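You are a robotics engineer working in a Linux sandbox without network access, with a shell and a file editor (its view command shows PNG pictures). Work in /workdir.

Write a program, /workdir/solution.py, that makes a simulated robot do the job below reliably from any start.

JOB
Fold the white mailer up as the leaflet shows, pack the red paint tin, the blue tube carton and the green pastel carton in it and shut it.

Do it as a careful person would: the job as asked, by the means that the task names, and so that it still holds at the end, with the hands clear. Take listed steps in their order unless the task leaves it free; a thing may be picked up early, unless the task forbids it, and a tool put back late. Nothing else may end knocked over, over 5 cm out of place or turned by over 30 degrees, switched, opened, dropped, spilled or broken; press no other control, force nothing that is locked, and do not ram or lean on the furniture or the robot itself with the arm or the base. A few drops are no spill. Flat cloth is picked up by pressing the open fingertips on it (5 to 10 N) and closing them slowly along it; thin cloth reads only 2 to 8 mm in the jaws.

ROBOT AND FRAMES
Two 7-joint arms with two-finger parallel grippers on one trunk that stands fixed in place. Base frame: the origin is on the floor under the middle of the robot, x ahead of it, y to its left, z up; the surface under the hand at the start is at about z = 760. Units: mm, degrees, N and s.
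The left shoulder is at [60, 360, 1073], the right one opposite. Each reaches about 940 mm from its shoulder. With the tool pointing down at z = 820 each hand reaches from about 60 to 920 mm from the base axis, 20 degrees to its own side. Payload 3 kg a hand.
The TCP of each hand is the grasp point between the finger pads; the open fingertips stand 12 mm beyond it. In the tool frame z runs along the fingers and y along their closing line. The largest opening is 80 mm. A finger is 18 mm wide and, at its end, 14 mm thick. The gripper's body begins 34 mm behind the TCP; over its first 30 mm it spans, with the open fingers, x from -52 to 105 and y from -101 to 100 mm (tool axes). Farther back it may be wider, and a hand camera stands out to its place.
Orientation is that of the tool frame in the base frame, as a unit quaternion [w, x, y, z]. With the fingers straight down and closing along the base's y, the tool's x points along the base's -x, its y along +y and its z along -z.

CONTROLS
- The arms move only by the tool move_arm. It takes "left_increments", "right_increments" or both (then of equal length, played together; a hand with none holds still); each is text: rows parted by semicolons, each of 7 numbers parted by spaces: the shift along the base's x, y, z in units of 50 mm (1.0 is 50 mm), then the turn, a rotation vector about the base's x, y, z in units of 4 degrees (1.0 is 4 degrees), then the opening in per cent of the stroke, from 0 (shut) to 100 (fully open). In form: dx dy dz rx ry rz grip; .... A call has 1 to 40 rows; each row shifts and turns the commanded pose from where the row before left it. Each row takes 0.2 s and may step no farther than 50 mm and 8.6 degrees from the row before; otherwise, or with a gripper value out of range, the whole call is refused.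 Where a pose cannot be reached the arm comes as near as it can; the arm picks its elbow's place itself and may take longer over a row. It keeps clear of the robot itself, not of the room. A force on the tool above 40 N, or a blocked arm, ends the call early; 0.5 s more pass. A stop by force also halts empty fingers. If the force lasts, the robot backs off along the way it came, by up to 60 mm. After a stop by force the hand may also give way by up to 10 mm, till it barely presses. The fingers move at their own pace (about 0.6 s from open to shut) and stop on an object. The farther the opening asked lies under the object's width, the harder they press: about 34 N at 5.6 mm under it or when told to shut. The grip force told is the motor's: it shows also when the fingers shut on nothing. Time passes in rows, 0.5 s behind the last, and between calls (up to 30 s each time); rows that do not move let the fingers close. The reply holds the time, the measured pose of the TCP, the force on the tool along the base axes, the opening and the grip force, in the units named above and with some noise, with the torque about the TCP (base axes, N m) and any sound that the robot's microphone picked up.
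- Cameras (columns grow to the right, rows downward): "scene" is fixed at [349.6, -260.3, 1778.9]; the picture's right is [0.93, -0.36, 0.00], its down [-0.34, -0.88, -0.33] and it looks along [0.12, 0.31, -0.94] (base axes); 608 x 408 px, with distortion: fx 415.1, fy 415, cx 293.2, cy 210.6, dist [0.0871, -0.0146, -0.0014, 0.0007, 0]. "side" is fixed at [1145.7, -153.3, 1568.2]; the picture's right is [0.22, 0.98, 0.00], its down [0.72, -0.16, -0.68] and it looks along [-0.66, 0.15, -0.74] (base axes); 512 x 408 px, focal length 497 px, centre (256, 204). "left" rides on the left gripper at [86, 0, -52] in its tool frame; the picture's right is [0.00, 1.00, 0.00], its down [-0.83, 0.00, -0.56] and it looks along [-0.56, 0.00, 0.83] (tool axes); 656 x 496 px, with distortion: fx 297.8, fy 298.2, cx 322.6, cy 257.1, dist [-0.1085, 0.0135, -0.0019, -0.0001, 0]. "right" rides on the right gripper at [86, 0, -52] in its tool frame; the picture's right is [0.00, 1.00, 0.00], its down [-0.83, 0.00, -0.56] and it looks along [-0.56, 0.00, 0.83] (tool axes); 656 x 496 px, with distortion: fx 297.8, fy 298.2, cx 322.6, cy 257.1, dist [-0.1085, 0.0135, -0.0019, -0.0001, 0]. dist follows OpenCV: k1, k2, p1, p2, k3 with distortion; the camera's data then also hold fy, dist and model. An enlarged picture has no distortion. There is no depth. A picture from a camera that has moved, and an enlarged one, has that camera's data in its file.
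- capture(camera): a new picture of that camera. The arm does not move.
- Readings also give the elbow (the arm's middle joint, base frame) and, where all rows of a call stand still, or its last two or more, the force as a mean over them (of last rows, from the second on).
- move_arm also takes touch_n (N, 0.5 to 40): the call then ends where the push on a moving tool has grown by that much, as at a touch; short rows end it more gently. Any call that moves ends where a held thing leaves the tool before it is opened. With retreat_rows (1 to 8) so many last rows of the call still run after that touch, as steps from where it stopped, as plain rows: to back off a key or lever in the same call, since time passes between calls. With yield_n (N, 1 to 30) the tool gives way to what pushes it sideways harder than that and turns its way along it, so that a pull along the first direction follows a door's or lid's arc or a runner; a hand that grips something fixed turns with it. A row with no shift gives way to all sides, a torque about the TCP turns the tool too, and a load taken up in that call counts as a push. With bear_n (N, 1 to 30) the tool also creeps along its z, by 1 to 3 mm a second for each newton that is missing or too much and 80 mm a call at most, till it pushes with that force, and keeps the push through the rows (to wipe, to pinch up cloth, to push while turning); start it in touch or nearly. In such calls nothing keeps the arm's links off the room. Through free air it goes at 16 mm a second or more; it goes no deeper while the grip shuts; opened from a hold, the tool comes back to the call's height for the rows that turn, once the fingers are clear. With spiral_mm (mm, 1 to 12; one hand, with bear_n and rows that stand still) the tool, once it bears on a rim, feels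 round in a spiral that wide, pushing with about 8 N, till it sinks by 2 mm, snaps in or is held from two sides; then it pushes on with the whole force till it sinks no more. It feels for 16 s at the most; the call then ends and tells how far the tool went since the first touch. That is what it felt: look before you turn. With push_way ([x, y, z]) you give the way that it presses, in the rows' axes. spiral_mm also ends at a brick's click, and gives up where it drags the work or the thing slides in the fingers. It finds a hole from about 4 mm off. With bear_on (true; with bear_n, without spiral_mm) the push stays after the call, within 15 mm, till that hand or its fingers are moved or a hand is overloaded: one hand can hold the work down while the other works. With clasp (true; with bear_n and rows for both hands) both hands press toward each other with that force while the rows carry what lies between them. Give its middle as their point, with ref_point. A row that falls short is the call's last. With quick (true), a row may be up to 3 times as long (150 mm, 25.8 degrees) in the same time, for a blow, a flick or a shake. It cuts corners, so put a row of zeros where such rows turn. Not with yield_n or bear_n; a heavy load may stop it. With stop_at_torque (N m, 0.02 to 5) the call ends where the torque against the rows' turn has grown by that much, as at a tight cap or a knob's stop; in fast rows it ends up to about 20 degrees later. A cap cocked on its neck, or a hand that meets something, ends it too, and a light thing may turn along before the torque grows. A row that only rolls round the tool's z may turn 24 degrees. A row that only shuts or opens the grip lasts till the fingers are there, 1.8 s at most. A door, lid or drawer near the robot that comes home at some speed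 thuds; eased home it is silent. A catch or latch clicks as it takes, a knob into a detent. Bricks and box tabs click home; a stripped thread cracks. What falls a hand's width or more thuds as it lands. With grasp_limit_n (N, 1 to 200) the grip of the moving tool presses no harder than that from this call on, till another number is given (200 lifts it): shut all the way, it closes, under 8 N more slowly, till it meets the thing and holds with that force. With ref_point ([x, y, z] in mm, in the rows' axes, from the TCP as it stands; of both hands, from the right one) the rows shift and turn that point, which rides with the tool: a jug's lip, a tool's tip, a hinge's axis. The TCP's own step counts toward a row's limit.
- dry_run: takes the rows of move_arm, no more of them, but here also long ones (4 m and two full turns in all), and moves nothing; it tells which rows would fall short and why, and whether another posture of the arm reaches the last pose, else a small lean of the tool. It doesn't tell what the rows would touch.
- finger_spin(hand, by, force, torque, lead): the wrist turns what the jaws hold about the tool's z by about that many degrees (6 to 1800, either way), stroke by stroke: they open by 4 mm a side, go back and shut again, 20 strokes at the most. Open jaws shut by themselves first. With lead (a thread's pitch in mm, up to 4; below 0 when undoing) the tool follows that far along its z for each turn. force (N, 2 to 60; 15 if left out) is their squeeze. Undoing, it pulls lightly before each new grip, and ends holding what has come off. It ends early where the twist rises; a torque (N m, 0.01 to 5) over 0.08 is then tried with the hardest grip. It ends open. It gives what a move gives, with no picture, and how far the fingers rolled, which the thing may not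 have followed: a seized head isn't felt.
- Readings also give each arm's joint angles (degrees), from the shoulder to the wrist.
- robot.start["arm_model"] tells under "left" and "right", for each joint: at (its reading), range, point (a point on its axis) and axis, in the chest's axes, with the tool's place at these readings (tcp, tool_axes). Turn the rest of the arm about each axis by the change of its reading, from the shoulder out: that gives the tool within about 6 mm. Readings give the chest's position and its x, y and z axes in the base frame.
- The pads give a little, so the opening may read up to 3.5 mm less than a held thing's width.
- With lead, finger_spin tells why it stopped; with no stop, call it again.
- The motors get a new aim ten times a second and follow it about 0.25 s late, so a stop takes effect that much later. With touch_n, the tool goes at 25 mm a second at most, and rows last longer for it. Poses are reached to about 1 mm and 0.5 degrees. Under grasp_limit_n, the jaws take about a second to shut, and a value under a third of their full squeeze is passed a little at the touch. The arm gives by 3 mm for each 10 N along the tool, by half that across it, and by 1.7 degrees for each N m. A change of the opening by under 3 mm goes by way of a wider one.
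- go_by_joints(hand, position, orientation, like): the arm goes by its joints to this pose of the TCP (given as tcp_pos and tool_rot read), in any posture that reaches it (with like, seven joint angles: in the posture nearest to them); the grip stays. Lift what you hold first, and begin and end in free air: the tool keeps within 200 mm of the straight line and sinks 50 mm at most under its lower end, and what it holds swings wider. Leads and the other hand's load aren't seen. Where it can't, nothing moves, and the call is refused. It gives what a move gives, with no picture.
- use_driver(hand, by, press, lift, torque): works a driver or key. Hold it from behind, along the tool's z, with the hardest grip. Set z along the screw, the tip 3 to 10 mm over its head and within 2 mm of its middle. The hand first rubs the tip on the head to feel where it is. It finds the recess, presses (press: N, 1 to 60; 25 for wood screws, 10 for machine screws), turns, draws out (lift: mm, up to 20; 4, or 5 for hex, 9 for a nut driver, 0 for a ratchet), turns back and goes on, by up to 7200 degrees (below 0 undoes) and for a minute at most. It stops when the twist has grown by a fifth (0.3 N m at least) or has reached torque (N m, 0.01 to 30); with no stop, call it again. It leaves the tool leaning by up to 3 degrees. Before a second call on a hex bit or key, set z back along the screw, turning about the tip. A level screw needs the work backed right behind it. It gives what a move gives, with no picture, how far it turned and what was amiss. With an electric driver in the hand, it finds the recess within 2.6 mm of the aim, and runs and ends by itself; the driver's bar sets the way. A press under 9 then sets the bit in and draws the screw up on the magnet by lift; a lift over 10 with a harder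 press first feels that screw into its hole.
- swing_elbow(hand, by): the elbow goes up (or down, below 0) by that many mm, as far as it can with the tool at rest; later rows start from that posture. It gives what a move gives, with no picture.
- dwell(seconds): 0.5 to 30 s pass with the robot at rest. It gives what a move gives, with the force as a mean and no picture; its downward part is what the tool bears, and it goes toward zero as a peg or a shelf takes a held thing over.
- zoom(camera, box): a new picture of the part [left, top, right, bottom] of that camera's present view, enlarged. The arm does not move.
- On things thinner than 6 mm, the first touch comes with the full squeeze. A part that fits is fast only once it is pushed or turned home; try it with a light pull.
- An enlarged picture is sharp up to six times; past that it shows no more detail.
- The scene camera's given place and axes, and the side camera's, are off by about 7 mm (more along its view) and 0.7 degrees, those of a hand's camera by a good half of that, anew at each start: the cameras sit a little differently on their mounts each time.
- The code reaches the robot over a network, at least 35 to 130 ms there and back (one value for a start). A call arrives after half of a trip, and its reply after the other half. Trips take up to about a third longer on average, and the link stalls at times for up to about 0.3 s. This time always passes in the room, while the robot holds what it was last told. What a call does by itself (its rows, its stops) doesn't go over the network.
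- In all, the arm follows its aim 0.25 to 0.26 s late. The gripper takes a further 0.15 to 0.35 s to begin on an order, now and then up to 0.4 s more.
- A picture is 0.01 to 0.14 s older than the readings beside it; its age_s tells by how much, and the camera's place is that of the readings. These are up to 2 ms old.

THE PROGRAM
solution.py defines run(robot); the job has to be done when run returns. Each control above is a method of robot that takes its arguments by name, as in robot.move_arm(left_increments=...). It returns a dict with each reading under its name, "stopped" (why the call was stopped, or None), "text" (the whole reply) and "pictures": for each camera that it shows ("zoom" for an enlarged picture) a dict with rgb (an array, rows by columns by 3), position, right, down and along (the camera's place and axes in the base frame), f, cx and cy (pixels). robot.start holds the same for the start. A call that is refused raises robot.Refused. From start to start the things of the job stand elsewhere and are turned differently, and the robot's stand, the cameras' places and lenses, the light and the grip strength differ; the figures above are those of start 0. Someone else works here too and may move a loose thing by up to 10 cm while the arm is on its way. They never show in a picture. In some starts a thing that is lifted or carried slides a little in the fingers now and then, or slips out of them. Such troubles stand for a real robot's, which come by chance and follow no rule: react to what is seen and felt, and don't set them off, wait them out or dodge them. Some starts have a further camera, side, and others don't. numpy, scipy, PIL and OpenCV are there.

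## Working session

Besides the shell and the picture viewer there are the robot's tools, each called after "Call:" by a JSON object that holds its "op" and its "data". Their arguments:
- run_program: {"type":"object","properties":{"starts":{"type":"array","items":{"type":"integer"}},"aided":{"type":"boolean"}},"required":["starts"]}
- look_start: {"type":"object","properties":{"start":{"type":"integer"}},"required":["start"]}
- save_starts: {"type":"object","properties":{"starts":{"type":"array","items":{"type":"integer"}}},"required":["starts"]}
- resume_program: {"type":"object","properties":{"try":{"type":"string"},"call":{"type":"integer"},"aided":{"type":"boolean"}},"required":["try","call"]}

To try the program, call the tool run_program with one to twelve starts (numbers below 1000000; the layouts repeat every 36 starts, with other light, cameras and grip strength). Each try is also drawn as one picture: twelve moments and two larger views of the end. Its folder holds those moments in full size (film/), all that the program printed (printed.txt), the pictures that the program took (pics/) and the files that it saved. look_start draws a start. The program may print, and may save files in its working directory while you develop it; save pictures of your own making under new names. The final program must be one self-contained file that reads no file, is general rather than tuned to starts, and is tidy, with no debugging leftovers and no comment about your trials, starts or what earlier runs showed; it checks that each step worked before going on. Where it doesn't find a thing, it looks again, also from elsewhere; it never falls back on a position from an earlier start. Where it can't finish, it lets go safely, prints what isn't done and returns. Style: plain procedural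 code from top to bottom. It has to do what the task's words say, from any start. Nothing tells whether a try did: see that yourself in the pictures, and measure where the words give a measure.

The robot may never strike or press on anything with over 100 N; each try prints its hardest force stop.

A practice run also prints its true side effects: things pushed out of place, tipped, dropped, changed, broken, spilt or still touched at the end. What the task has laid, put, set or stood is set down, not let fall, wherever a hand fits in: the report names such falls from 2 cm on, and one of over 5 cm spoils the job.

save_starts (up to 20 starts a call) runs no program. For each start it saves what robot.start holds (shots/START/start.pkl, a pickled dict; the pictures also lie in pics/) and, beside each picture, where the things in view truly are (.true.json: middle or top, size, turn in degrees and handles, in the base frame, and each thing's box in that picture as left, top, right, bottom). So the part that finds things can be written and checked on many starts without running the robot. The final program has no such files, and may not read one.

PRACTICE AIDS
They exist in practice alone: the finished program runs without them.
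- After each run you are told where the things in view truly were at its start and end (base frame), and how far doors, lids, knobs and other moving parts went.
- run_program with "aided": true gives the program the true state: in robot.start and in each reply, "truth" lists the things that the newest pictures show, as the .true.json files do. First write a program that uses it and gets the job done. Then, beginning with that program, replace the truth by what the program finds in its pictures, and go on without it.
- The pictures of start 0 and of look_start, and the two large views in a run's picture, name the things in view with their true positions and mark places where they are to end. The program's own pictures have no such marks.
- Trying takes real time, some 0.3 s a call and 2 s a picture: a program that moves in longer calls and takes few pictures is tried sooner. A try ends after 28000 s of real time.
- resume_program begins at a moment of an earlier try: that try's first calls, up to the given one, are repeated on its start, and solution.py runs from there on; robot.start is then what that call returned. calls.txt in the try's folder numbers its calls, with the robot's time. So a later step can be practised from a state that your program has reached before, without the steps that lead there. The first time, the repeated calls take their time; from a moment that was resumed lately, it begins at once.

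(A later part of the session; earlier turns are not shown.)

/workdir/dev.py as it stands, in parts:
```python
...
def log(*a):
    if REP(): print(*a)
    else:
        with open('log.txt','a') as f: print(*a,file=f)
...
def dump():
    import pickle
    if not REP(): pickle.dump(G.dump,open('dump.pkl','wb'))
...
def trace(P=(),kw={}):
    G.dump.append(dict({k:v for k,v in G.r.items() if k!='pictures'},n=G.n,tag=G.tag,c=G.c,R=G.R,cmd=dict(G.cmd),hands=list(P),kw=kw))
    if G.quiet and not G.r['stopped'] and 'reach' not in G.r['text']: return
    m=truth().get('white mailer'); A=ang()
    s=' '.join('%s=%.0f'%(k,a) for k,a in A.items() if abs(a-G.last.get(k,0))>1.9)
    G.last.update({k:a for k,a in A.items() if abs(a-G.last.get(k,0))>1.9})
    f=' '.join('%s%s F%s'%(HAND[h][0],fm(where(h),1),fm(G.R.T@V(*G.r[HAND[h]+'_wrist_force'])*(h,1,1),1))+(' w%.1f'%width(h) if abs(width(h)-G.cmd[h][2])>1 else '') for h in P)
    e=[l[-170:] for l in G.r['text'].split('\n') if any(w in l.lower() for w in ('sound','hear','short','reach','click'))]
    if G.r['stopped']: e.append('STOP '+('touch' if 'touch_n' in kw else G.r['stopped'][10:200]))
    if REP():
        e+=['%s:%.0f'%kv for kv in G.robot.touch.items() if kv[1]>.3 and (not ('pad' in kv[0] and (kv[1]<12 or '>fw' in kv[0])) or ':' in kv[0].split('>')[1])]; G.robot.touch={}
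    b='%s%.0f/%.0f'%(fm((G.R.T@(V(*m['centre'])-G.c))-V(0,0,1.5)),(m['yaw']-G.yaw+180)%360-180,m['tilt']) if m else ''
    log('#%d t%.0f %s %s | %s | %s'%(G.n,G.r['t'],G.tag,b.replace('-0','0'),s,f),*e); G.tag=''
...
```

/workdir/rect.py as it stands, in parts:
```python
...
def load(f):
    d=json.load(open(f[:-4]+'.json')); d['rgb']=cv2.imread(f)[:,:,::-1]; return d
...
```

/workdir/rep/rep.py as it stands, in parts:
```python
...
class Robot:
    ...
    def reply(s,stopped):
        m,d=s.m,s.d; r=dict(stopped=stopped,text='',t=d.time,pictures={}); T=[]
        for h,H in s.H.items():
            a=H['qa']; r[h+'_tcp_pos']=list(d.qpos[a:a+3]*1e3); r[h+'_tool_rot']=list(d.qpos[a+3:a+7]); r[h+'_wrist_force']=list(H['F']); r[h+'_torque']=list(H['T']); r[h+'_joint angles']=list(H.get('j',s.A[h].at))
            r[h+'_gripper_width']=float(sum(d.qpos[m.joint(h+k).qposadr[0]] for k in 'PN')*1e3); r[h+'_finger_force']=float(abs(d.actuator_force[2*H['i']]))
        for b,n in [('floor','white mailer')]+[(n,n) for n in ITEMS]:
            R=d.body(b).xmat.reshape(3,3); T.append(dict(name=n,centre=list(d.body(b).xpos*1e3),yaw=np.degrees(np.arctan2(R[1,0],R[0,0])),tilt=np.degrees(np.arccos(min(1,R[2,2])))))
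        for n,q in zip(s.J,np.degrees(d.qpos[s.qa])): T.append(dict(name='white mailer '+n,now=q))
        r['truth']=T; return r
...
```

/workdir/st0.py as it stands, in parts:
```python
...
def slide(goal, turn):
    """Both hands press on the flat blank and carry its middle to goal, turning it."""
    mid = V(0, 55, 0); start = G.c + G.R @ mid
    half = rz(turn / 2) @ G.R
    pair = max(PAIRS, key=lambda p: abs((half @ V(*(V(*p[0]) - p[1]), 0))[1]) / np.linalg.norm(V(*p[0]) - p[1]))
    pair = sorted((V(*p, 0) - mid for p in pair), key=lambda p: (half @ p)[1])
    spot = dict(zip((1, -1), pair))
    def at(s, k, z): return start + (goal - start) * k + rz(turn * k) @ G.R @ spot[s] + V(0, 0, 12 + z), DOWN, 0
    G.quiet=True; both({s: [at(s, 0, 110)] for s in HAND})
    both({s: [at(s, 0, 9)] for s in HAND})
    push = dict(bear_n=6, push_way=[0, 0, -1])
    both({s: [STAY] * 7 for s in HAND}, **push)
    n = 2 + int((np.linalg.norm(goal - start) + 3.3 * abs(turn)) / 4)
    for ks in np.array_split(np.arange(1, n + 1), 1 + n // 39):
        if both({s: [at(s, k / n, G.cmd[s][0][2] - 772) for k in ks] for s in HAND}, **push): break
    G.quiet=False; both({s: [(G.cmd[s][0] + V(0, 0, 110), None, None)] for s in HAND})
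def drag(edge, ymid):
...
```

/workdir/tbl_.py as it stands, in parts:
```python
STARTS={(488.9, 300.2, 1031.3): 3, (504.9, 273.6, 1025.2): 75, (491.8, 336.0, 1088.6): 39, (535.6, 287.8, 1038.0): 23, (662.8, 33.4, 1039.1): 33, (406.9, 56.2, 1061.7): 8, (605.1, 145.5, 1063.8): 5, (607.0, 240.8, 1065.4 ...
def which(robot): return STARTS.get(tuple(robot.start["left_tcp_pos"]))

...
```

```bash
cd /workdir && ./lg 3 150 | grep -v "STOP touch" | cut -c1-170
```

```text
== /workdir/runs/027_start0
#32 t66 park (47 -49 0)-4/0 |  | r(236.2 -95.7 110.5) F(-0.7 -1.0 -0.4) l(121.1 -45.2 110.9) F(0.2 0.1 0.0)
#37 t74  (9 -15 0)-3/0 |  | r(190.9 -32.0 112.0) F(-1.0 0.1 -0.2) l(168.3 -8.0 111.8) F(1.0 0.1 0.4)
#38 t76  (0 0 0)0/0 |  | r(255.7 79.1 187.4) F(-0.5 0.0 0.4)
#39 t77  (0 0 0)0/0 |  | r(254.7 78.7 188.0) F(-0.2 -0.9 -0.2)
#40 t79  (0 0 0)0/0 |  | l(243.4 86.2 187.5) F(0.6 0.7 0.5)
#41 t84 F (0 0 0)0/0 |  | r(77.9 23.6 7.8) F(-0.7 -1.3 0.8) l(53.2 -127.0 -12.5) F(0.1 0.6 0.6)
#42 t85  (0 0 0)0/0 |  | r(77.9 23.9 3.1) F(1.6 -0.8 5.7)
#43 t86  (0 0 0)0/0 |  | r(77.9 23.9 2.9) F(3.0 -3.5 23.4)
#44 t88  (0 1 0)-1/0 |  | l(53.6 -117.9 -12.9) F(0.6 -5.2 0.3)
#45 t91  (0 1 0)-1/0 | fw=37 | l(53.6 -105.9 24.4) F(1.8 -3.7 -2.9)
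#46 t98  (0 2 0)-1/0 | fw=140 lfe=-10 rfe=-10 | l(48.5 -30.9 24.6) F(0.5 -7.1 4.7)
#47 t100  (0 2 0)-1/0 | fw=79 lfe=-0 rfe=-0 | l(50.2 -102.9 88.6) F(0.6 -0.6 0.1)
#48 t101  (0 2 0)-1/0 |  | r(78.3 22.3 84.9) F(0.3 -0.4 0.3)
#49 t106  (0 2 0)-1/0 |  | r(253.8 79.9 186.7) F(0.4 -0.0 -0.7)
#50 t108  (0 2 0)-1/0 |  | l(245.0 86.1 187.7) F(0.1 0.6 0.1)
#51 t112  (0 2 0)-1/0 |  | l(245.0 87.4 187.9) F(-0.8 -0.0 0.5)
#52 t116 carry (-1 -2 0)0/0 | fw=84 | l(39.6 -60.3 36.9) F(0.5 0.1 2.2) w2.4
#53 t121  (-1 -1 0)0/0 | fw=79 | l(39.3 -59.1 101.3) F(0.0 0.1 -0.8)
#54 t123 B (0 0 0)0/0 |  | l(169.6 -8.2 11.9) F(-0.1 -0.3 0.2)
#55 t124  (0 0 0)0/0 |  | l(169.2 -7.8 5.5) F(-1.2 0.8 1.0)
#56 t125  (0 0 0)0/0 |  | l(169.3 -7.8 5.1) F(0.8 -5.6 22.1)
#57 t128  (0 0 0)0/0 |  | r(-15.0 290.6 8.7) F(0.9 -0.8 0.1)
#59 t131  (0 0 0)0/0 |  | r(-14.4 283.2 3.2) F(0.1 0.4 0.4)
#60 t133  (0 0 0)0/0 |  | r(-13.7 281.3 2.7) F(1.2 3.8 0.4)
#61 t134  (0 0 0)0/0 |  | r(-13.7 281.3 2.7) F(1.8 3.2 0.2)
#62 t138  (0 -2 0)-1/0 | bw=4 lid=5 | r(-13.0 272.5 17.7) F(1.3 5.9 0.8)
#63 t143  (0 -3 0)-1/0 | bw=42 lid=15 tf=5 | r(-10.2 183.2 149.7) F(-0.5 0.5 0.5)
#65 t153  (0 -3 0)-1/0 | lbe=-2 lid=12 tf=3 | r(6.7 -85.0 109.6) F(-0.8 1.0 0.2)
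#66 t160  (0 -3 0)-1/0 | bw=76 lid=4 | r(240.1 118.9 219.1) F(0.7 -0.4 0.1)
#67 t163  (0 -3 0)-1/0 |  | r(171.7 163.5 187.6) F(-0.1 0.7 -0.1)
#68 t164  (0 -3 0)-1/0 |  | l(179.3 -6.4 97.4) F(-0.5 0.5 0.1)
#69 t166  (0 -3 0)-1/0 |  | l(293.3 -22.0 187.6) F(-0.6 1.0 0.9)
#70 t170 carry (0 -1 0)0/0 | fw=84 | l(39.8 -58.1 34.0) F(-0.0 -0.9 1.4) w2.7
#71 t176  (-3 -2 0)0/0 | bw=73 fw=79 | l(41.3 -58.7 100.4) F(0.6 1.1 -0.4)
#72 t177  (-3 -2 0)0/0 |  | l(251.0 -51.2 189.2) F(-0.0 -1.2 -0.6)
STATE lbe=-1 lfe=-0 liw=1 llw=0 low=0 lwt=-1 rfe=-0 riw=0 rlw=0 row=0 rwt=0
#73 t181 hold (0 -3 0)0/0 | fw=85 | l(58.8 -59.9 39.6) F(-0.5 0.1 0.0) w3.1
#74 t183  (0 -2 0)0/0 |  | l(58.6 -59.8 39.6) F(1.6 -0.1 4.9) w3.1
#75 t184  (0 -2 0)0/0 |  | l(58.7 -59.7 39.6) F(3.6 -1.8 11.7) w3.1
#76 t187 be (0 -2 0)0/0 |  | r(125.6 31.1 29.8) F(-0.6 0.1 0.6)
#77 t194  (0 -1 0)1/0 | bw=62 rbe=145 | r(38.7 35.8 37.6) F(0.4 -0.6 0.1)
#78 t195  (0 -2 0)0/0 | rbe=78 | r(72.5 15.7 38.5) F(0.0 0.8 -0.2)
#79 t196  (0 -2 0)0/0 |  | r(81.9 4.4 98.8) F(-0.2 0.4 -0.8)
#80 t198 fe (0 -2 0)0/0 |  | r(130.7 -81.5 23.0) F(0.1 -0.3 -0.3)
#81 t204  (0 -2 0)0/0 | rfe=149 | r(67.2 -28.7 18.9) F(0.2 -0.1 1.3)
#82 t205  (0 -2 0)0/0 | rfe=81 | r(110.9 -39.3 22.7) F(0.6 0.3 0.2)
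#83 t207  (0 -2 0)0/0 |  | r(132.7 -48.5 101.9) F(-0.7 0.6 -0.8)
#84 t209  (0 -2 0)0/0 |  | r(252.8 -47.7 188.9) F(0.7 -0.6 -0.2)
#85 t211  (0 -2 0)0/0 | fw=79 | l(202.0 -51.2 138.1) F(-0.5 0.8 -0.8)
#86 t213  (0 -2 0)0/0 |  | l(247.0 -48.7 187.9) F(0.5 -0.2 1.2)
#87 t217 hold (1 -1 0)0/0 | fw=85 | r(57.4 -58.3 39.0) F(1.1 0.2 -0.3) w2.8
#88 t218  (1 -1 0)0/0 |  | r(57.2 -58.2 38.7) F(-0.8 -0.1 4.8) w2.8
#89 t220  (1 -1 0)0/0 |  | r(57.1 -58.2 38.7) F(1.8 -1.3 13.3) w2.8
#90 t222 be (1 -1 0)0/0 | lbe=2 | l(129.2 33.5 28.9) F(-0.0 0.6 -0.3)
#91 t229  (1 -1 0)0/0 | lbe=146 | l(35.9 35.7 38.9) F(0.8 0.5 0.4)
#92 t231  (1 -1 0)0/0 | lbe=79 | l(71.1 15.9 38.2) F(-0.1 0.2 0.3)
#93 t232  (1 -1 0)0/0 |  | l(80.8 3.8 96.6) F(-0.2 -0.9 0.3)
#94 t234 fe (1 -1 0)0/0 |  | l(132.8 -81.9 19.7) F(-1.2 -0.4 -0.4)
#95 t239  (1 0 0)0/0 | lfe=152 | l(64.7 -28.2 23.2) F(-0.6 1.0 -0.2)
#96 t241  (1 0 0)0/0 | lfe=83 | l(110.7 -38.3 19.9) F(-0.4 0.1 1.0)
#97 t242  (1 0 0)0/0 |  | l(132.4 -49.2 99.6) F(-0.5 -0.2 0.6)
#98 t244  (1 0 0)0/0 |  | l(246.1 -46.4 188.2) F(-0.3 -0.7 0.3)
STATE bw=63 fw=85 lbe=79 lfe=83 lid=3 rbe=78 rfe=80 riw=0 rlw=0 row=0 rwt=0
#99 t246 side (0 0 0)0/0 |  | l(231.5 -7.3 8.8) F(-0.7 -0.3 0.2)
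#101 t249  (0 0 0)0/0 |  | l(225.2 -7.3 0.8) F(2.0 0.7 0.6)
#102 t251  (0 0 0)0/0 |  | l(225.0 -7.3 0.8) F(4.2 0.4 0.8)
#103 t254  (0 0 0)0/0 | liw=6 low=4 lwt=6 | l(217.3 -7.1 14.6) F(4.9 0.6 0.1)
#104 t257  (1 0 0)-1/0 | liw=10 low=30 lwt=11 | l(179.6 -12.1 60.9) F(4.1 -0.8 2.9)
#105 t263  (1 1 0)-1/0 | lbe=93 lfe=96 liw=13 low=91 lwt=25 | l(73.6 -10.3 94.8) F(2.0 -2.1 1.4)
#106 t266  (1 1 0)-1/0 | lbe=95 lfe=90 liw=74 lwt=52 | l(65.9 -7.8 38.3) F(0.0 -0.4 2.4)
#107 t269  (1 1 0)-1/0 | lbe=89 liw=112 lwt=39 | l(75.7 -7.7 28.6) F(-12.4 -1.5 18.8) w27.8
#108 t271  (-1 1 0)0/0 |  | l(77.9 -8.3 28.4) F(-9.4 -0.5 11.6) w26.3
#109 t273  (-1 1 0)0/0 | bw=64 | l(78.1 -8.4 28.4) F(-11.1 -1.1 10.9) w26.3
#110 t276  (-2 0 0)0/0 | lfe=83 liw=65 low=51 lwt=30 | l(144.8 -58.1 123.3) F(0.6 0.2 0.0)
#111 t278  (-2 0 0)0/0 |  | l(247.0 -47.0 188.1) F(0.2 0.2 -0.1)
STATE bw=64 fw=85 lfe=83 liw=65 lid=2 rbe=78 rfe=80 riw=0 rlw=0 row=1 rwt=0
#112 t281  (-1 0 0)0/0 |  | r(201.8 -52.1 138.8) F(0.4 -0.1 -0.3)
#113 t282  (-1 0 0)0/0 | lbe=79 | r(251.9 -44.6 186.7) F(-0.9 -0.5 0.5)
#115 t285 hold (-15 -1 2)0/3 | bw=71 fw=79 lbe=96 | l(43.8 -60.4 61.0) F(0.3 0.4 -1.2) w11.0 STOP  row 12 (left hand): the force on the tool passed it
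STATE bw=72 fw=76 lbe=84 lfe=82 liw=64 low=50 lwt=30 lid=3 rfe=81 riw=66 row=52
#134 t329 lidback (-13 7 0)-1/0 | fw=77 riw=66 | r(33.7 5.1 189.9) F(-0.6 0.8 -0.4)
#135 t332  (-13 7 0)-1/0 |  | r(33.4 68.1 193.8) F(0.1 -0.5 -0.1)
#136 t334  (-13 7 0)-1/0 | bw=68 | r(32.3 114.5 177.1) F(-0.4 0.8 -0.5)
#137 t337  (-13 7 0)-1/0 | bw=54 lid=2 | r(34.0 151.0 148.7) F(-0.3 -0.5 -0.6)
#138 t339  (-13 7 0)-1/0 | bw=38 | r(35.0 176.0 106.7) F(-0.4 1.2 0.2)
#139 t341  (-13 7 0)-1/0 | bw=25 | r(34.8 185.2 70.3) F(1.2 -0.8 -0.5)
#140 t343  (-13 7 0)-1/0 | bw=43 row=52 rwt=28 | r(34.7 8.8 192.2) F(0.7 -0.3 -0.1)
STATE bw=43 fw=76 lbe=84 lfe=82 liw=64 low=50 lwt=30 rfe=81 riw=66 row=52 rwt=28
== /workdir/runs/027_start1
#8 t16 park (0 0 0)0/0 |  | l(224.6 209.8 17.7) F(0.2 -1.7 3.7) w24.6 STOP  row 1 (left hand): the force on the tool passed its limit at 48 N (the rea
#10 t19  (0 0 0)0/0 |  | l(230.3 216.3 18.2) F(-0.0 0.2 0.2) STOP  row 5 (left hand): the force on the tool passed its limit at 40 N (the readings are
#40 t81 park (42 -77 0)-32/0 |  | r(166.1 -218.2 110.1) F(0.9 -0.1 0.5) l(-65.4 107.9 111.8) F(0.6 -0.0 -1.2)
#45 t90  (2 -6 0)-2/0 |  | r(184.6 -29.0 110.8) F(0.1 -0.1 -0.9) l(174.5 1.0 108.9) F(0.2 -0.3 -0.1)
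#50 t97  (1 -4 0)-2/0 |  | r(181.0 -18.4 109.5) F(0.8 0.3 0.6) l(177.1 3.7 111.3) F(0.3 1.1 -0.6)
#51 t99  (0 0 0)0/0 |  | r(253.6 131.8 188.2) F(-0.4 -0.2 -0.7)
#52 t101  (0 0 0)0/0 |  | l(246.1 136.5 188.0) F(-0.7 0.8 0.2)
#53 t105 F (0 0 0)0/0 |  | r(77.6 23.9 9.0) F(-0.4 -0.7 -0.3) l(51.4 -131.6 -13.9) F(-0.8 -0.4 0.1)
#54 t107  (0 0 0)0/0 |  | r(77.9 23.0 3.3) F(-0.0 -0.3 1.4)
#55 t108  (0 1 0)0/0 |  | r(77.7 23.6 3.0) F(4.5 -2.1 20.3)
#56 t110  (0 1 0)0/0 |  | l(51.3 -118.3 -13.5) F(-0.3 -1.8 -0.7)
#57 t113  (-1 3 0)-1/0 | fw=36 | l(52.1 -105.4 23.3) F(0.8 -3.0 -1.9)
#58 t115  (1 14 2)-2/1 | fw=58 | l(48.1 -76.5 42.2) F(1.1 -1.3 -2.1) w14.0 STOP  row 7 (left hand): the force on the tool passed its limit at 40 N (th
#59 t118  (12 48 0)-14/0 | fw=32 | l(49.1 -106.0 88.1) F(-0.7 0.4 -0.1)
#60 t119  (12 48 0)-14/0 |  | r(77.3 24.6 93.3) F(0.7 -0.1 0.2)
#61 t123  (12 48 0)-14/0 |  | r(255.1 130.2 188.1) F(-1.1 -0.2 0.1)
#62 t126  (12 48 0)-14/0 |  | l(246.6 142.4 187.8) F(-0.1 -0.8 -0.4)
#63 t130 carry (0 0 0)0/0 |  | l(39.2 -61.9 37.1) F(-0.4 -0.0 -0.4)
#64 t133  (-29 48 0)-3/0 |  | l(40.9 -56.0 98.1) F(0.5 -0.3 -1.2)
#65 t135 B (0 0 0)0/0 |  | l(170.1 -9.0 10.1) F(0.4 -0.1 0.6)
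#66 t136  (0 0 0)0/0 |  | l(169.5 -9.1 5.5) F(0.4 -1.7 3.1)
#67 t138  (0 0 0)0/0 |  | l(169.5 -9.0 5.1) F(2.0 -4.6 20.6)
#68 t141  (0 0 0)0/0 |  | r(-16.2 288.5 7.0) F(0.9 0.2 0.4)
#70 t144  (0 0 0)0/0 |  | r(-15.9 282.3 3.0) F(-0.1 0.8 0.7)
#71 t145  (0 -1 0)0/0 |  | r(-14.6 280.9 3.0) F(0.7 3.9 0.1)
#72 t149  (1 -3 0)-1/0 | lid=5 | r(-13.6 270.8 17.6) F(2.2 4.9 0.2)
#73 t154  (1 -4 0)-1/0 | bw=41 lid=15 tf=5 | r(-12.6 182.8 149.3) F(0.4 1.6 0.8)
#75 t164  (1 -4 0)-1/0 | lid=13 | r(7.0 -84.0 109.3) F(-0.5 1.0 1.2)
#76 t170  (1 -4 0)-1/0 | bw=76 lid=4 tf=2 | r(237.7 120.2 218.0) F(-0.7 -0.2 0.1)
#77 t172  (1 -4 0)-1/0 |  | r(218.1 137.3 190.1) F(-0.3 0.0 0.3)
#78 t174  (0 -4 0)-1/0 |  | l(180.2 -7.9 95.9) F(0.2 0.4 -0.4)
#79 t176  (0 -4 0)-1/0 |  | l(271.8 23.2 189.7) F(0.4 -0.3 -1.2)
#80 t180 carry (0 0 0)0/0 |  | l(41.2 -60.5 34.9) F(-1.3 0.0 -0.5)
#81 t184  (8 -86 -1)-16/0 | bw=65 | l(37.3 -56.4 98.4) F(-0.3 0.1 -0.8)
#82 t187  (8 -86 -1)-16/0 |  | l(251.1 -2.0 189.1) F(-0.4 0.1 0.0)
STATE lbe=-1 liw=1 llw=0 low=0 lwt=-1 lid=3 rbe=-1 riw=0 rlw=0 rwt=0 tf=1
#83 t192 hold (0 0 0)0/0 |  | l(56.6 -57.9 39.5) F(0.0 -1.0 0.0)
#84 t193  (0 0 0)0/0 |  | l(56.5 -57.2 33.3) F(-0.4 -0.8 0.6)
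#85 t195  (0 0 0)0/0 | fw=28 | l(56.4 -57.5 17.0) F(-0.7 0.6 -0.2)
#86 t196  (0 -1 14)0/15 | fw=18 low=2 | l(56.5 -57.3 8.4) F(-0.5 0.9 5.1)
#87 t198  (1 0 12)0/13 | fw=13 | l(56.4 -57.0 7.3) F(1.8 0.3 11.5)
#88 t200 be (1 0 12)0/12 |  | r(125.2 35.0 28.4) F(-0.0 0.4 0.2)
#89 t207  (-1 2 6)1/7 | fw=7 rbe=150 | r(40.8 35.1 39.0) F(0.2 -0.7 -0.1)
#90 t209  (-1 2 8)1/8 | bw=67 rbe=82 | r(70.5 14.6 37.2) F(0.4 -0.1 -0.2)
#91 t210  (-1 2 8)1/8 |  | r(78.2 5.2 97.1) F(0.4 -0.8 0.2)
#92 t212 fe (-1 2 8)1/8 |  | r(135.5 -84.8 19.8) F(-0.4 -0.1 -0.4)
#93 t218  (-1 2 8)1/8 |  | r(65.6 -30.1 22.6) F(0.6 -0.2 1.1)
#94 t220  (-1 2 8)1/8 |  | r(110.2 -38.1 21.4) F(-0.1 0.4 -0.2)
#95 t221  (-1 2 8)1/8 |  | r(131.5 -49.1 101.3) F(1.0 -0.0 -0.4)
#96 t223  (-1 2 8)1/8 |  | r(207.5 149.6 187.3) F(-0.0 -0.2 -0.1)
#97 t224  (-1 2 8)1/8 |  | r(209.1 149.1 188.5) F(0.5 0.3 0.1)
#98 t227  (-4 -13 0)0/0 | fw=19 | l(204.1 -51.9 136.1) F(0.5 0.7 -0.2)
#99 t229  (-4 -13 0)0/0 |  | l(268.0 13.3 191.1) F(-0.8 0.0 0.1)
#100 t234 hold (0 0 0)0/0 |  | r(57.4 -60.2 39.2) F(0.5 -0.1 0.1)
#101 t235  (0 0 0)0/0 |  | r(57.4 -60.0 33.8) F(-0.7 -0.3 0.2)
#102 t236  (0 0 0)0/0 |  | r(57.1 -60.2 17.3) F(-0.4 0.5 -0.3)
#103 t238  (0 1 0)0/0 | fw=14 | r(57.4 -61.3 13.3) F(0.4 -4.2 8.9)
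#104 t241 be (0 1 0)0/0 | fw=9 | l(129.1 33.7 28.8) F(0.3 -0.1 0.3)
#105 t248  (0 1 0)1/0 | bw=72 fw=5 lbe=154 rbe=78 | l(35.8 35.4 38.4) F(0.8 -0.4 0.1)
#106 t250  (-1 1 0)1/0 | lbe=84 | l(72.1 14.3 38.5) F(-0.3 0.2 0.0)
#107 t251  (-1 1 0)1/0 |  | l(80.7 2.7 96.6) F(0.4 0.4 0.2)
#108 t252 fe (-2 2 0)1/0 |  | l(132.2 -81.6 20.7) F(-0.4 -0.8 1.1)
#109 t258  (-2 2 0)1/0 |  | l(65.8 -29.2 19.9) F(0.1 -1.5 -0.5)
#110 t260  (-2 2 0)1/0 |  | l(111.6 -38.2 21.8) F(-0.3 -0.2 -0.5)
#111 t261  (-2 2 0)2/0 | fw=3 | l(133.8 -48.2 101.3) F(0.6 0.2 -0.5)
#112 t263  (-2 2 0)2/0 |  | l(270.8 21.1 189.4) F(-0.2 -1.1 -0.8)
STATE bw=74 fw=3 lbe=84 lfe=1 lid=2 rbe=78 rfe=-0 riw=0 rlw=0 row=0 rwt=0
#113 t266 side (0 0 0)0/0 |  | l(228.3 -3.8 4.4) F(0.2 0.4 0.7)
#115 t269  (0 0 0)0/0 | low=0 | l(224.9 -4.1 0.4) F(4.7 1.0 -0.3)
#116 t270  (0 0 0)0/0 |  | l(224.8 -4.0 0.5) F(4.1 0.3 -0.5)
#117 t274  (1 0 0)0/0 | liw=6 low=6 lwt=6 | l(216.9 -4.0 14.3) F(3.3 -0.5 0.4)
#118 t277  (2 0 0)0/0 | fw=0 liw=13 low=27 lwt=14 | l(177.3 -9.1 59.9) F(2.6 0.1 -0.2)
#119 t283  (0 0 0)1/0 | lbe=115 low=95 lwt=16 rbe=76 | l(73.9 -10.4 95.1) F(2.7 0.7 0.9)
#120 t286  (0 0 0)1/0 | bw=75 lbe=118 liw=83 low=97 lwt=34 | l(63.7 -7.8 42.3) F(-0.6 0.7 10.6)
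#121 t289  (0 0 0)1/0 | lbe=89 liw=118 low=90 lwt=42 | l(79.2 -7.9 27.0) F(-5.4 0.3 21.2) w21.1
#122 t290  (0 0 0)1/0 | liw=116 lwt=46 | l(79.5 -8.0 26.6) F(-6.6 2.8 11.0) w20.6
#123 t293  (0 0 0)1/0 | liw=124 lwt=54 | l(84.8 -8.2 24.1) F(1.5 2.6 7.1) w8.9
#124 t294  (-8 -3 0)-1/0 | liw=114 lwt=37 | l(83.5 -8.4 24.9) F(-1.0 -0.6 0.8) STOP  row 1 (right hand): the force on the tool passed its limit at 40 
#125 t295  (-20 -7 0)4/0 | fw=3 liw=100 lwt=46 | l(97.7 -7.9 38.0) F(0.6 -0.6 1.1) STOP  row 2 (left hand): the held thing left the tool; the commande
#126 t297  (-27 -6 0)4/0 | lwt=33 | l(265.8 32.2 188.0) F(0.2 -0.4 0.0)
STATE bw=74 fw=4 llw=0 lwt=33 lid=2 rbe=77 rfe=0 riw=0 rlw=0 row=0 rwt=0
#127 t300  (-21 -16 0)2/0 | lbe=84 liw=70 low=53 | r(201.8 -49.5 139.8) F(0.1 0.4 0.0)
#128 t302  (-21 -16 0)2/0 |  | r(220.7 150.8 181.5) F(-0.3 0.2 -0.1)
#130 t306 hold (-10 -8 4)1/5 | bw=78 fw=11 lbe=127 liw=82 low=74 lwt=30 | l(50.6 -60.0 65.3) F(-0.2 0.5 4.4) STOP  row 14 (left hand): the force on th
STATE bw=92 fw=11 lbe=146 lfe=1 liw=84 llw=0 low=71 lwt=33 lid=1 rbe=67 rfe=0
#152 t355 lidback (-38 -10 0)2/0 | bw=92 lbe=145 liw=84 low=71 lid=1 | r(33.5 6.0 190.3) F(0.3 -1.2 0.1)
#153 t358  (-38 -10 0)2/0 | lbe=141 lid=-14 tf=-2 | r(34.5 67.7 193.6) F(0.4 -1.0 -1.6)
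#154 t360  (-39 -9 0)2/0 | bw=89 lbe=136 lid=-31 | r(33.9 114.4 177.9) F(0.3 -1.0 0.3)
#155 t363  (-39 -9 0)2/0 | lid=-50 | r(33.9 151.0 147.9) F(-1.1 -1.2 1.2)
#156 t366  (-39 -9 0)2/0 | lid=-69 | r(33.7 177.2 106.1) F(-0.4 -0.4 0.1)
#157 t368  (-39 -9 0)3/0 | lid=-83 | r(34.7 184.5 71.6) F(-0.1 0.9 0.8)
#158 t370  (-39 -9 0)3/0 | lbe=139 rbe=67 | r(33.8 4.9 191.7) F(0.9 -0.6 0.1)
STATE bw=90 fw=11 lbe=139 lfe=1 liw=84 low=72 lwt=32 rbe=67 rfe=0 rlw=-1 row=0
== /workdir/runs/027_start8
#14 t26 park (0 0 2)0/0 |  | l(183.3 325.0 17.8) F(-0.8 0.1 1.0) STOP  row 5 (left hand): the force on the tool passed its limit at 40 N (the readings
#27 t65  (-155 101 0)-52/0 |  | r(-106.1 -58.7 112.6) F(0.2 0.0 0.4) l(72.3 286.4 110.2) F(0.2 -0.1 -0.1)
#32 t74  (-14 -7 0)-6/0 |  | r(160.6 -37.5 109.8) F(-0.3 0.6 -1.0) l(198.0 14.5 110.3) F(0.1 0.2 0.2)
#33 t76  (0 0 0)0/0 |  | r(244.7 -21.0 189.7) F(0.1 0.4 0.0)
#34 t79  (0 0 0)0/0 |  | l(254.6 -6.2 190.0) F(0.2 -1.0 -0.2)
#35 t84 F (0 0 0)0/0 |  | r(78.3 25.1 7.2) F(0.5 -0.5 -0.1) l(50.6 -127.7 -14.1) F(0.5 -0.3 -0.3)
#36 t85  (0 0 0)0/0 |  | r(78.0 25.3 3.3) F(1.8 0.3 6.3)
#37 t86  (0 0 0)0/0 |  | r(77.9 25.3 3.1) F(5.0 -3.8 23.5)
#38 t88  (0 1 0)-1/0 |  | l(50.8 -116.2 -14.6) F(1.9 -5.4 -1.1)
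#39 t91  (0 3 0)-1/0 | fw=37 | l(50.4 -104.3 22.7) F(-0.2 -3.6 -1.9)
#40 t98  (0 3 0)-1/0 | fw=139 lfe=-9 rfe=-9 | l(48.5 -29.9 25.5) F(0.9 -5.5 5.3)
#41 t100  (0 3 0)-1/0 | fw=79 lfe=-0 rfe=-0 | l(49.7 -102.7 89.2) F(0.5 0.7 -0.9)
#42 t102  (0 3 0)-1/0 |  | r(79.4 24.4 82.1) F(-1.1 0.2 0.7)
#43 t106  (0 3 0)-1/0 |  | r(243.0 -23.1 188.3) F(0.8 -1.0 0.1)
#44 t108  (0 3 0)-1/0 |  | l(252.9 -5.5 187.7) F(-0.4 -0.4 0.7)
#45 t109  (0 3 0)-1/0 |  | l(253.8 -6.1 187.8) F(0.5 -0.1 1.1)
#46 t113 carry (0 -4 0)0/0 | fw=84 | l(42.0 -61.5 37.3) F(0.1 0.0 1.0) w3.0
#47 t118  (-1 -1 0)0/0 | fw=78 | l(40.8 -57.2 98.2) F(-0.7 -0.3 0.1)
#48 t120 B (0 0 0)0/0 |  | l(169.6 -8.8 13.5) F(0.7 1.5 -0.2)
#49 t121  (0 0 0)0/0 |  | l(169.6 -8.7 5.6) F(-0.0 -0.1 2.7)
#50 t123  (0 0 0)0/0 |  | l(169.6 -8.6 5.2) F(-3.5 -6.8 19.5)
#51 t126  (0 0 0)0/0 |  | r(-14.2 289.7 11.5) F(0.5 -0.9 0.1)
#53 t129  (0 0 0)0/0 |  | r(-13.8 282.0 2.5) F(0.2 0.1 -0.4)
#54 t131  (0 0 0)0/0 |  | r(-13.5 281.5 2.5) F(0.7 4.8 -0.9)
#55 t134  (0 -3 0)-1/0 | bw=4 lid=5 | r(-12.1 271.7 18.1) F(1.6 5.4 0.3)
#56 t139  (0 -3 0)-1/0 | bw=41 lid=14 tf=5 | r(-9.3 184.2 147.7) F(-0.9 1.9 0.5)
#58 t150  (0 -3 0)-1/0 | lbe=-2 lid=12 tf=3 | r(6.0 -84.9 109.6) F(0.4 -0.6 1.1)
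#59 t156  (0 -3 0)-1/0 | bw=77 lid=3 | r(240.5 121.1 219.2) F(0.4 -0.5 0.9)
#60 t159  (0 -3 0)-1/0 |  | r(160.8 154.9 186.5) F(-0.2 -0.2 0.5)
#61 t160  (0 -3 0)-1/0 |  | l(177.8 -8.9 93.9) F(-0.0 0.0 0.2)
#62 t164  (0 -3 0)-1/0 |  | l(183.5 -210.5 189.7) F(-1.0 0.5 0.5)
#63 t168 carry (0 -3 0)0/0 | bw=75 fw=84 | l(39.4 -60.1 36.3) F(-0.3 -0.9 -0.2) w2.7
#64 t174  (-2 -2 -1)0/0 | fw=79 | l(42.3 -60.8 98.2) F(0.2 0.1 -0.7)
#65 t175  (-2 -2 -1)0/0 |  | l(247.2 -51.2 190.5) F(-0.1 -0.7 -0.4)
STATE lbe=-1 lfe=-0 liw=0 llw=1 low=0 lwt=-0 rfe=-0 riw=0 rlw=0 row=0 rwt=0
#66 t179 hold (0 0 0)0/0 | bw=73 fw=85 | l(57.3 -57.2 36.0) F(0.2 0.2 0.6) w2.8
#67 t181  (0 0 0)0/0 |  | l(57.2 -57.1 36.0) F(0.9 -0.7 5.4) w2.8
#68 t182  (0 0 0)0/0 |  | l(57.2 -57.5 35.9) F(-0.3 2.0 11.2) w2.8
#69 t186 be (0 0 0)0/0 |  | r(126.4 32.3 31.7) F(0.1 -0.9 0.3)
#70 t192  (0 1 0)0/0 | bw=64 rbe=146 | r(38.1 35.6 36.9) F(0.6 -0.4 -0.1)
#71 t194  (0 0 0)0/0 | rbe=79 | r(71.5 15.4 37.8) F(-0.2 -0.3 -0.2)
#72 t196  (0 0 0)0/0 |  | r(81.4 3.3 97.4) F(-0.2 0.0 -0.2)
#73 t197 fe (0 0 0)0/0 |  | r(131.8 -81.4 20.5) F(0.3 -0.1 -0.2)
#74 t203  (0 0 0)0/0 | rfe=152 | r(65.9 -28.0 21.0) F(0.6 1.6 0.1)
#75 t205  (0 0 0)0/0 | rfe=83 | r(111.5 -37.4 20.2) F(0.3 -0.1 0.8)
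#76 t206  (0 0 0)0/0 |  | r(133.9 -50.0 100.1) F(-0.1 -0.1 -0.6)
#77 t209  (0 0 0)0/0 |  | r(249.2 -46.2 190.1) F(0.0 0.7 0.2)
#78 t211  (0 0 0)0/0 | fw=79 | l(201.9 -49.7 135.0) F(-0.2 -0.1 -0.3)
#79 t213  (0 0 0)0/0 |  | l(246.8 -47.6 189.2) F(0.5 0.6 0.4)
#80 t217 hold (0 -1 0)0/0 | fw=85 | r(55.6 -58.7 36.0) F(-0.9 -0.2 -0.2) w2.8
#81 t218  (0 -2 0)0/0 |  | r(55.6 -58.8 35.9) F(0.4 -0.6 3.2) w2.8
#82 t220  (0 -1 0)0/0 |  | r(55.5 -58.8 35.9) F(0.7 -2.0 11.7) w2.8
#83 t222 be (0 -1 0)0/0 | lbe=2 | l(126.9 32.8 32.7) F(1.1 0.4 -0.7)
#84 t229  (0 -1 0)0/0 | lbe=147 | l(37.9 36.1 36.3) F(0.5 -0.7 0.3)
#85 t231  (0 -1 0)0/0 | lbe=80 | l(71.5 16.5 37.3) F(0.2 0.2 0.5)
#86 t233  (0 -1 0)0/0 |  | l(80.5 3.4 98.0) F(0.3 0.2 -0.8)
#87 t234 fe (0 -1 0)0/0 |  | l(133.5 -83.3 20.0) F(-0.6 0.5 -0.2)
#88 t240  (1 -1 0)-1/0 | lfe=153 | l(64.2 -28.1 21.8) F(0.9 0.4 -0.8)
#89 t242  (1 -1 0)-1/0 | lfe=83 | l(110.4 -37.5 21.1) F(0.5 -0.4 -1.5)
#90 t243  (0 -1 0)-1/0 |  | l(133.7 -47.3 102.4) F(0.7 0.6 0.5)
#91 t245  (0 -1 0)0/0 |  | l(248.5 -47.5 186.9) F(0.2 1.3 0.5)
STATE bw=64 fw=85 lbe=80 lfe=83 lid=2 rbe=79 rfe=82 riw=0 rlw=0 row=0 rwt=0
#92 t248 side (0 0 0)0/0 |  | l(230.2 -3.5 8.1) F(-0.8 -1.0 0.0)
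#94 t251  (0 0 0)0/0 |  | l(224.5 -3.6 0.6) F(2.6 -0.5 -0.4)
#95 t252  (0 0 0)0/0 |  | l(224.4 -3.4 0.6) F(3.5 1.2 0.0)
#96 t256  (1 0 0)0/0 | liw=6 low=5 lwt=7 | l(217.0 -3.6 14.8) F(3.3 0.0 -0.1)
#97 t258  (2 0 0)0/0 | liw=15 low=25 lwt=17 | l(177.4 -9.0 59.8) F(2.4 0.7 0.3)
#98 t265  (2 1 0)-1/0 | lbe=92 lfe=95 low=91 lwt=23 | l(73.4 -10.2 94.5) F(2.2 -1.7 0.8)
#99 t268  (2 1 0)-1/0 | lbe=95 lfe=90 liw=74 lwt=52 | l(65.9 -8.1 38.2) F(-1.0 -0.0 1.9)
#100 t270  (1 1 0)-1/0 | lbe=89 liw=109 lwt=39 | l(74.6 -8.0 31.1) F(-12.6 -0.2 23.2) w29.1
#101 t272  (0 0 0)0/0 |  | l(76.0 -8.5 31.3) F(-11.2 -0.2 9.7) w28.3
#102 t274  (-2 0 0)0/0 | liw=113 lwt=37 | l(78.2 -9.2 31.1) F(-11.3 -0.3 9.5) w26.4
#103 t277  (-1 0 0)0/0 | lfe=83 liw=64 low=51 lwt=30 | l(145.0 -58.7 124.0) F(0.2 -0.2 -0.9)
#104 t279  (-1 0 0)0/0 |  | l(246.8 -47.2 190.0) F(0.7 0.9 0.3)
STATE bw=65 fw=85 lfe=83 liw=64 lid=2 rbe=79 rfe=82 riw=0 rlw=0 row=1 rwt=0
#105 t281  (-1 0 0)0/0 |  | r(201.2 -50.0 138.2) F(-0.1 1.3 -0.5)
#106 t283  (-1 0 0)0/0 | lbe=80 | r(252.9 -47.5 186.5) F(-0.1 0.4 0.8)
#108 t286 hold (-55 2 4)0/3 | bw=75 fw=80 lbe=90 lwt=28 | l(42.9 -58.3 59.5) F(0.7 1.2 -1.2) w2.9 STOP  row 12 (left hand): the force on the tool pass
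#122 t321  (-52 3 0)0/0 | fw=87 rfe=72 | r(65.5 -5.5 42.2) F(-6.0 -0.1 0.8) w25.1 STOP  row 7 (right hand): the force on the tool passed its limit at 
STATE bw=71 fw=83 lbe=84 lfe=83 liw=63 low=49 lwt=29 lid=2 rbe=78 rfe=77 row=0
#128 t334 lidback (-49 8 4)2/2 | bw=71 fw=83 low=48 rfe=77 | r(35.2 4.7 192.1) F(0.0 0.1 0.7)
#129 t337  (-49 8 4)2/2 |  | r(32.7 69.8 192.0) F(0.1 -0.0 -0.1)
#130 t339  (-48 8 4)2/2 |  | r(34.0 113.5 178.1) F(-0.3 0.2 0.6)
#131 t342  (-48 8 4)2/2 |  | r(34.5 150.9 147.9) F(0.0 0.4 0.3)
#132 t344  (-48 8 4)2/2 |  | r(34.0 176.9 105.9) F(-0.4 0.2 0.8)
#133 t346  (-48 8 4)2/2 |  | r(33.8 184.8 70.7) F(0.2 -0.4 -0.5)
#134 t349  (-48 8 4)2/2 | bw=73 | r(33.9 7.6 192.5) F(-0.0 -0.4 -1.0)
STATE bw=73 fw=83 lbe=84 lfe=83 liw=63 low=48 lwt=29 rbe=78 rfe=77 rlw=0 tf=1
```

```bash
cd /workdir
cat > dv.py <<'E'
# dv.py run_start a b keys [p]   : angles (and poses with p) from dump
import sys,glob,pickle,numpy as np
from scipy.spatial.transform import Rotation as Rot
D=pickle.load(open(sorted(glob.glob('runs/%s/**/dump.pkl'%sys.argv[1],recursive=True))[-1],'rb'))
a,b=int(sys.argv[2]),int(sys.argv[3]); keys=sys.argv[4].split(','); P=len(sys.argv)>5
def sh(k): k=k.replace('white mailer ',''); return ''.join(w[0] for w in k.split()) if ' ' in k else k
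f=lambda v:'('+' '.join('%.0f'%x for x in v).replace('-0','0')+')'
for d in D:
    if not a<=d['n']<=b: continue
    T={sh(t['name']):t for t in d.get('truth',[])}; o='%d%s:'%(d['n'],d['tag'])
    for k in keys:
        t=T.get(k)
        o+=' -' if t is None else ' %.0f'%t['now'] if 'now' in t else ' '+f(d['R'].T@(t['centre']-d['c']))+'%.0f/%.0f'%((t['yaw']-np.degrees(np.arctan2(d['R'][1,0],d['R'][0,0]))+180)%360-180,t.get('tilt',0))
    if P:
        for s in d['hands']:
            h='right' if s==1 else 'left'; q=d[h+'_tool_rot']; R=Rot.from_quat([*q[1:],q[0]]).as_matrix()
            o+=' %s%s F%s w%.1f'%(h[0],f(d['R'].T@(d[h+'_tcp_pos']+12*R[:,2]-d['c'])*(s,1,1)),f(d['R'].T@d[h+'_wrist_force']*(s,1,1)),d[h+'_gripper_width'])
        if d['stopped']: o+=' STOP'+('' if 'touch_n' in d['kw'] else d['stopped'][9:75])
    print(o,end='\n' if P else ' | ')
E
cat > lg <<'E'
#!/bin/bash
# lg [n]  : STATE / STOP / notes of the n newest runs
for d in $(ls -d /workdir/runs/* | sort | tail -${1:-1}); do echo "== ${d##*/}"; cat $(find $d -name log.txt) | awk '!/^#/||(/STOP|reach|[Ss]ound|click/&&!/STOP touch/)' | sed 's/(the readings.*//; s/; the commanded.*//; s/the force on the tool passed its limit at//' | cut -c1-${2:-170} | head -${3:-14}; cat $d/printed.txt | tail -5; done
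E
sed -i 's/G.quiet=True; both({s: \[at(s, 0, 110)\]/both({s: [at(s, 0, 110)]/; s/G.quiet=False; both/both/' st0.py
python3 dv.py 027_start0 64 111 bw,lid; echo; python3 dv.py 027_start1 152 158 lid,tf;  python3 dv.py 027_start1 5 12 rpt p; python3 dv.py 027_start8 11 16 rpt p; grep -ih "sound\|click\|thud" -r runs/027*/printed.txt | head -3; python3 - <<'E'
import pickle,glob
for f in glob.glob('/workdir/runs/027*/**/dump.pkl',recursive=True):
    D=pickle.load(open(f,'rb')); print(set(k for d in D for k in d if 'left' not in k and 'right' not in k)); break
print(D[-1]['text'][-300:])
E
```

```text
65: - 12 | 66: 76 4 | 67: 76 - | 68: 76 4 | 69: 76 4 | 70carry: 75 3 | 71: 73 3 | 72: - - | 73hold: 72 3 | 74: 72 3 | 75: 72 3 | 76be: - - | 77: 62 3 | 78: 62 - | 79: 62 3 | 80fe: - - | 81: 62 - | 82: - - | 83: - - | 84: 62 3 | 85: - - | 86: - - | 87hold: 63 3 | 88: 63 3 | 89: 63 3 | 90be: - - | 91: 63 3 | 92: 63 - | 93: - 3 | 94fe: 63 - | 95: 63 - | 96: 63 - | 97: 63 - | 98: 63 3 | 99side: 63 - | 100: 63 - | 101: 63 - | 102: 63 - | 103: 63 - | 104: 63 - | 105: - - | 106: 64 - | 107: 64 - | 108: 64 - | 109: 64 - | 110: 64 - | 111: 64 2 | 
152lidback: 1 1 | 153: -14 -2 | 154: -31 -3 | 155: -50 -3 | 156: -69 -3 | 157: -83 -3 | 158: - - | 5park: (-231 208 9)-150/0 l(234 205 129) F(-2 0 1) w80.1
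6park: (-231 208 9)-150/0 l(229 209 131) F(0 1 0) w80.1
7park: (-256 227 9)-154/0 l(226 211 16) F(-1 0 33) w80.1
8park: (-255 223 9)-148/0 l(225 210 18) F(0 -2 4) w24.6 STOPn row 1 (left hand): the force on the tool passed its limit at 48 
9: (-256 224 9)-148/0 l(230 208 36) F(1 0 -1) w0.2
10: (-252 224 9)-149/0 l(230 216 18) F(0 0 0) w0.2 STOPn row 5 (left hand): the force on the tool passed its limit at 40 
11: (-253 223 9)-149/0 l(253 222 131) F(0 0 0) w79.7
12: (-253 223 9)-149/0 l(254 221 132) F(1 0 1) w79.7
11park: (-184 325 9)-7/0 r(20 -241 129) F(0 0 1) w70.5
12park: (-184 325 9)-7/0 l(186 324 131) F(0 0 0) w80.1
13park: (-184 325 9)-7/0 l(186 324 131) F(1 -1 1) w80.1
14park: (-222 405 9)-6/0 l(183 325 18) F(-1 0 1) w80.1 STOPn row 5 (left hand): the force on the tool passed its limit at 40 
15: (-222 404 9)-6/0 l(183 325 18) F(1 1 0) w0.0
16: (-222 404 9)-6/0 l(183 325 35) F(0 0 0) w0.0
{'stopped', 't', 'n', 'c', 'kw', 'stops so far', 'truth', 'tag', 'chest position', 'R', 'cmd', 'text', 'chest axes', 'hands'}
.1, 52.8, 77.6, 111.6, -49.1, 54.7, 58.5]
right_elbow: [316.2, -459.5, 1249.7]
right joints allow a turn about the tool's z of: [90.0, -270.0]
chest position: [0.0, -0.2, 1072.8]
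chest axes: [[1.0, -0.0001, 0.0001], [0.0001, 1.0, 0.0001], [-0.0001, -0.0001, 1.0]]
stops so far: 1, the hardest at 46 N
```

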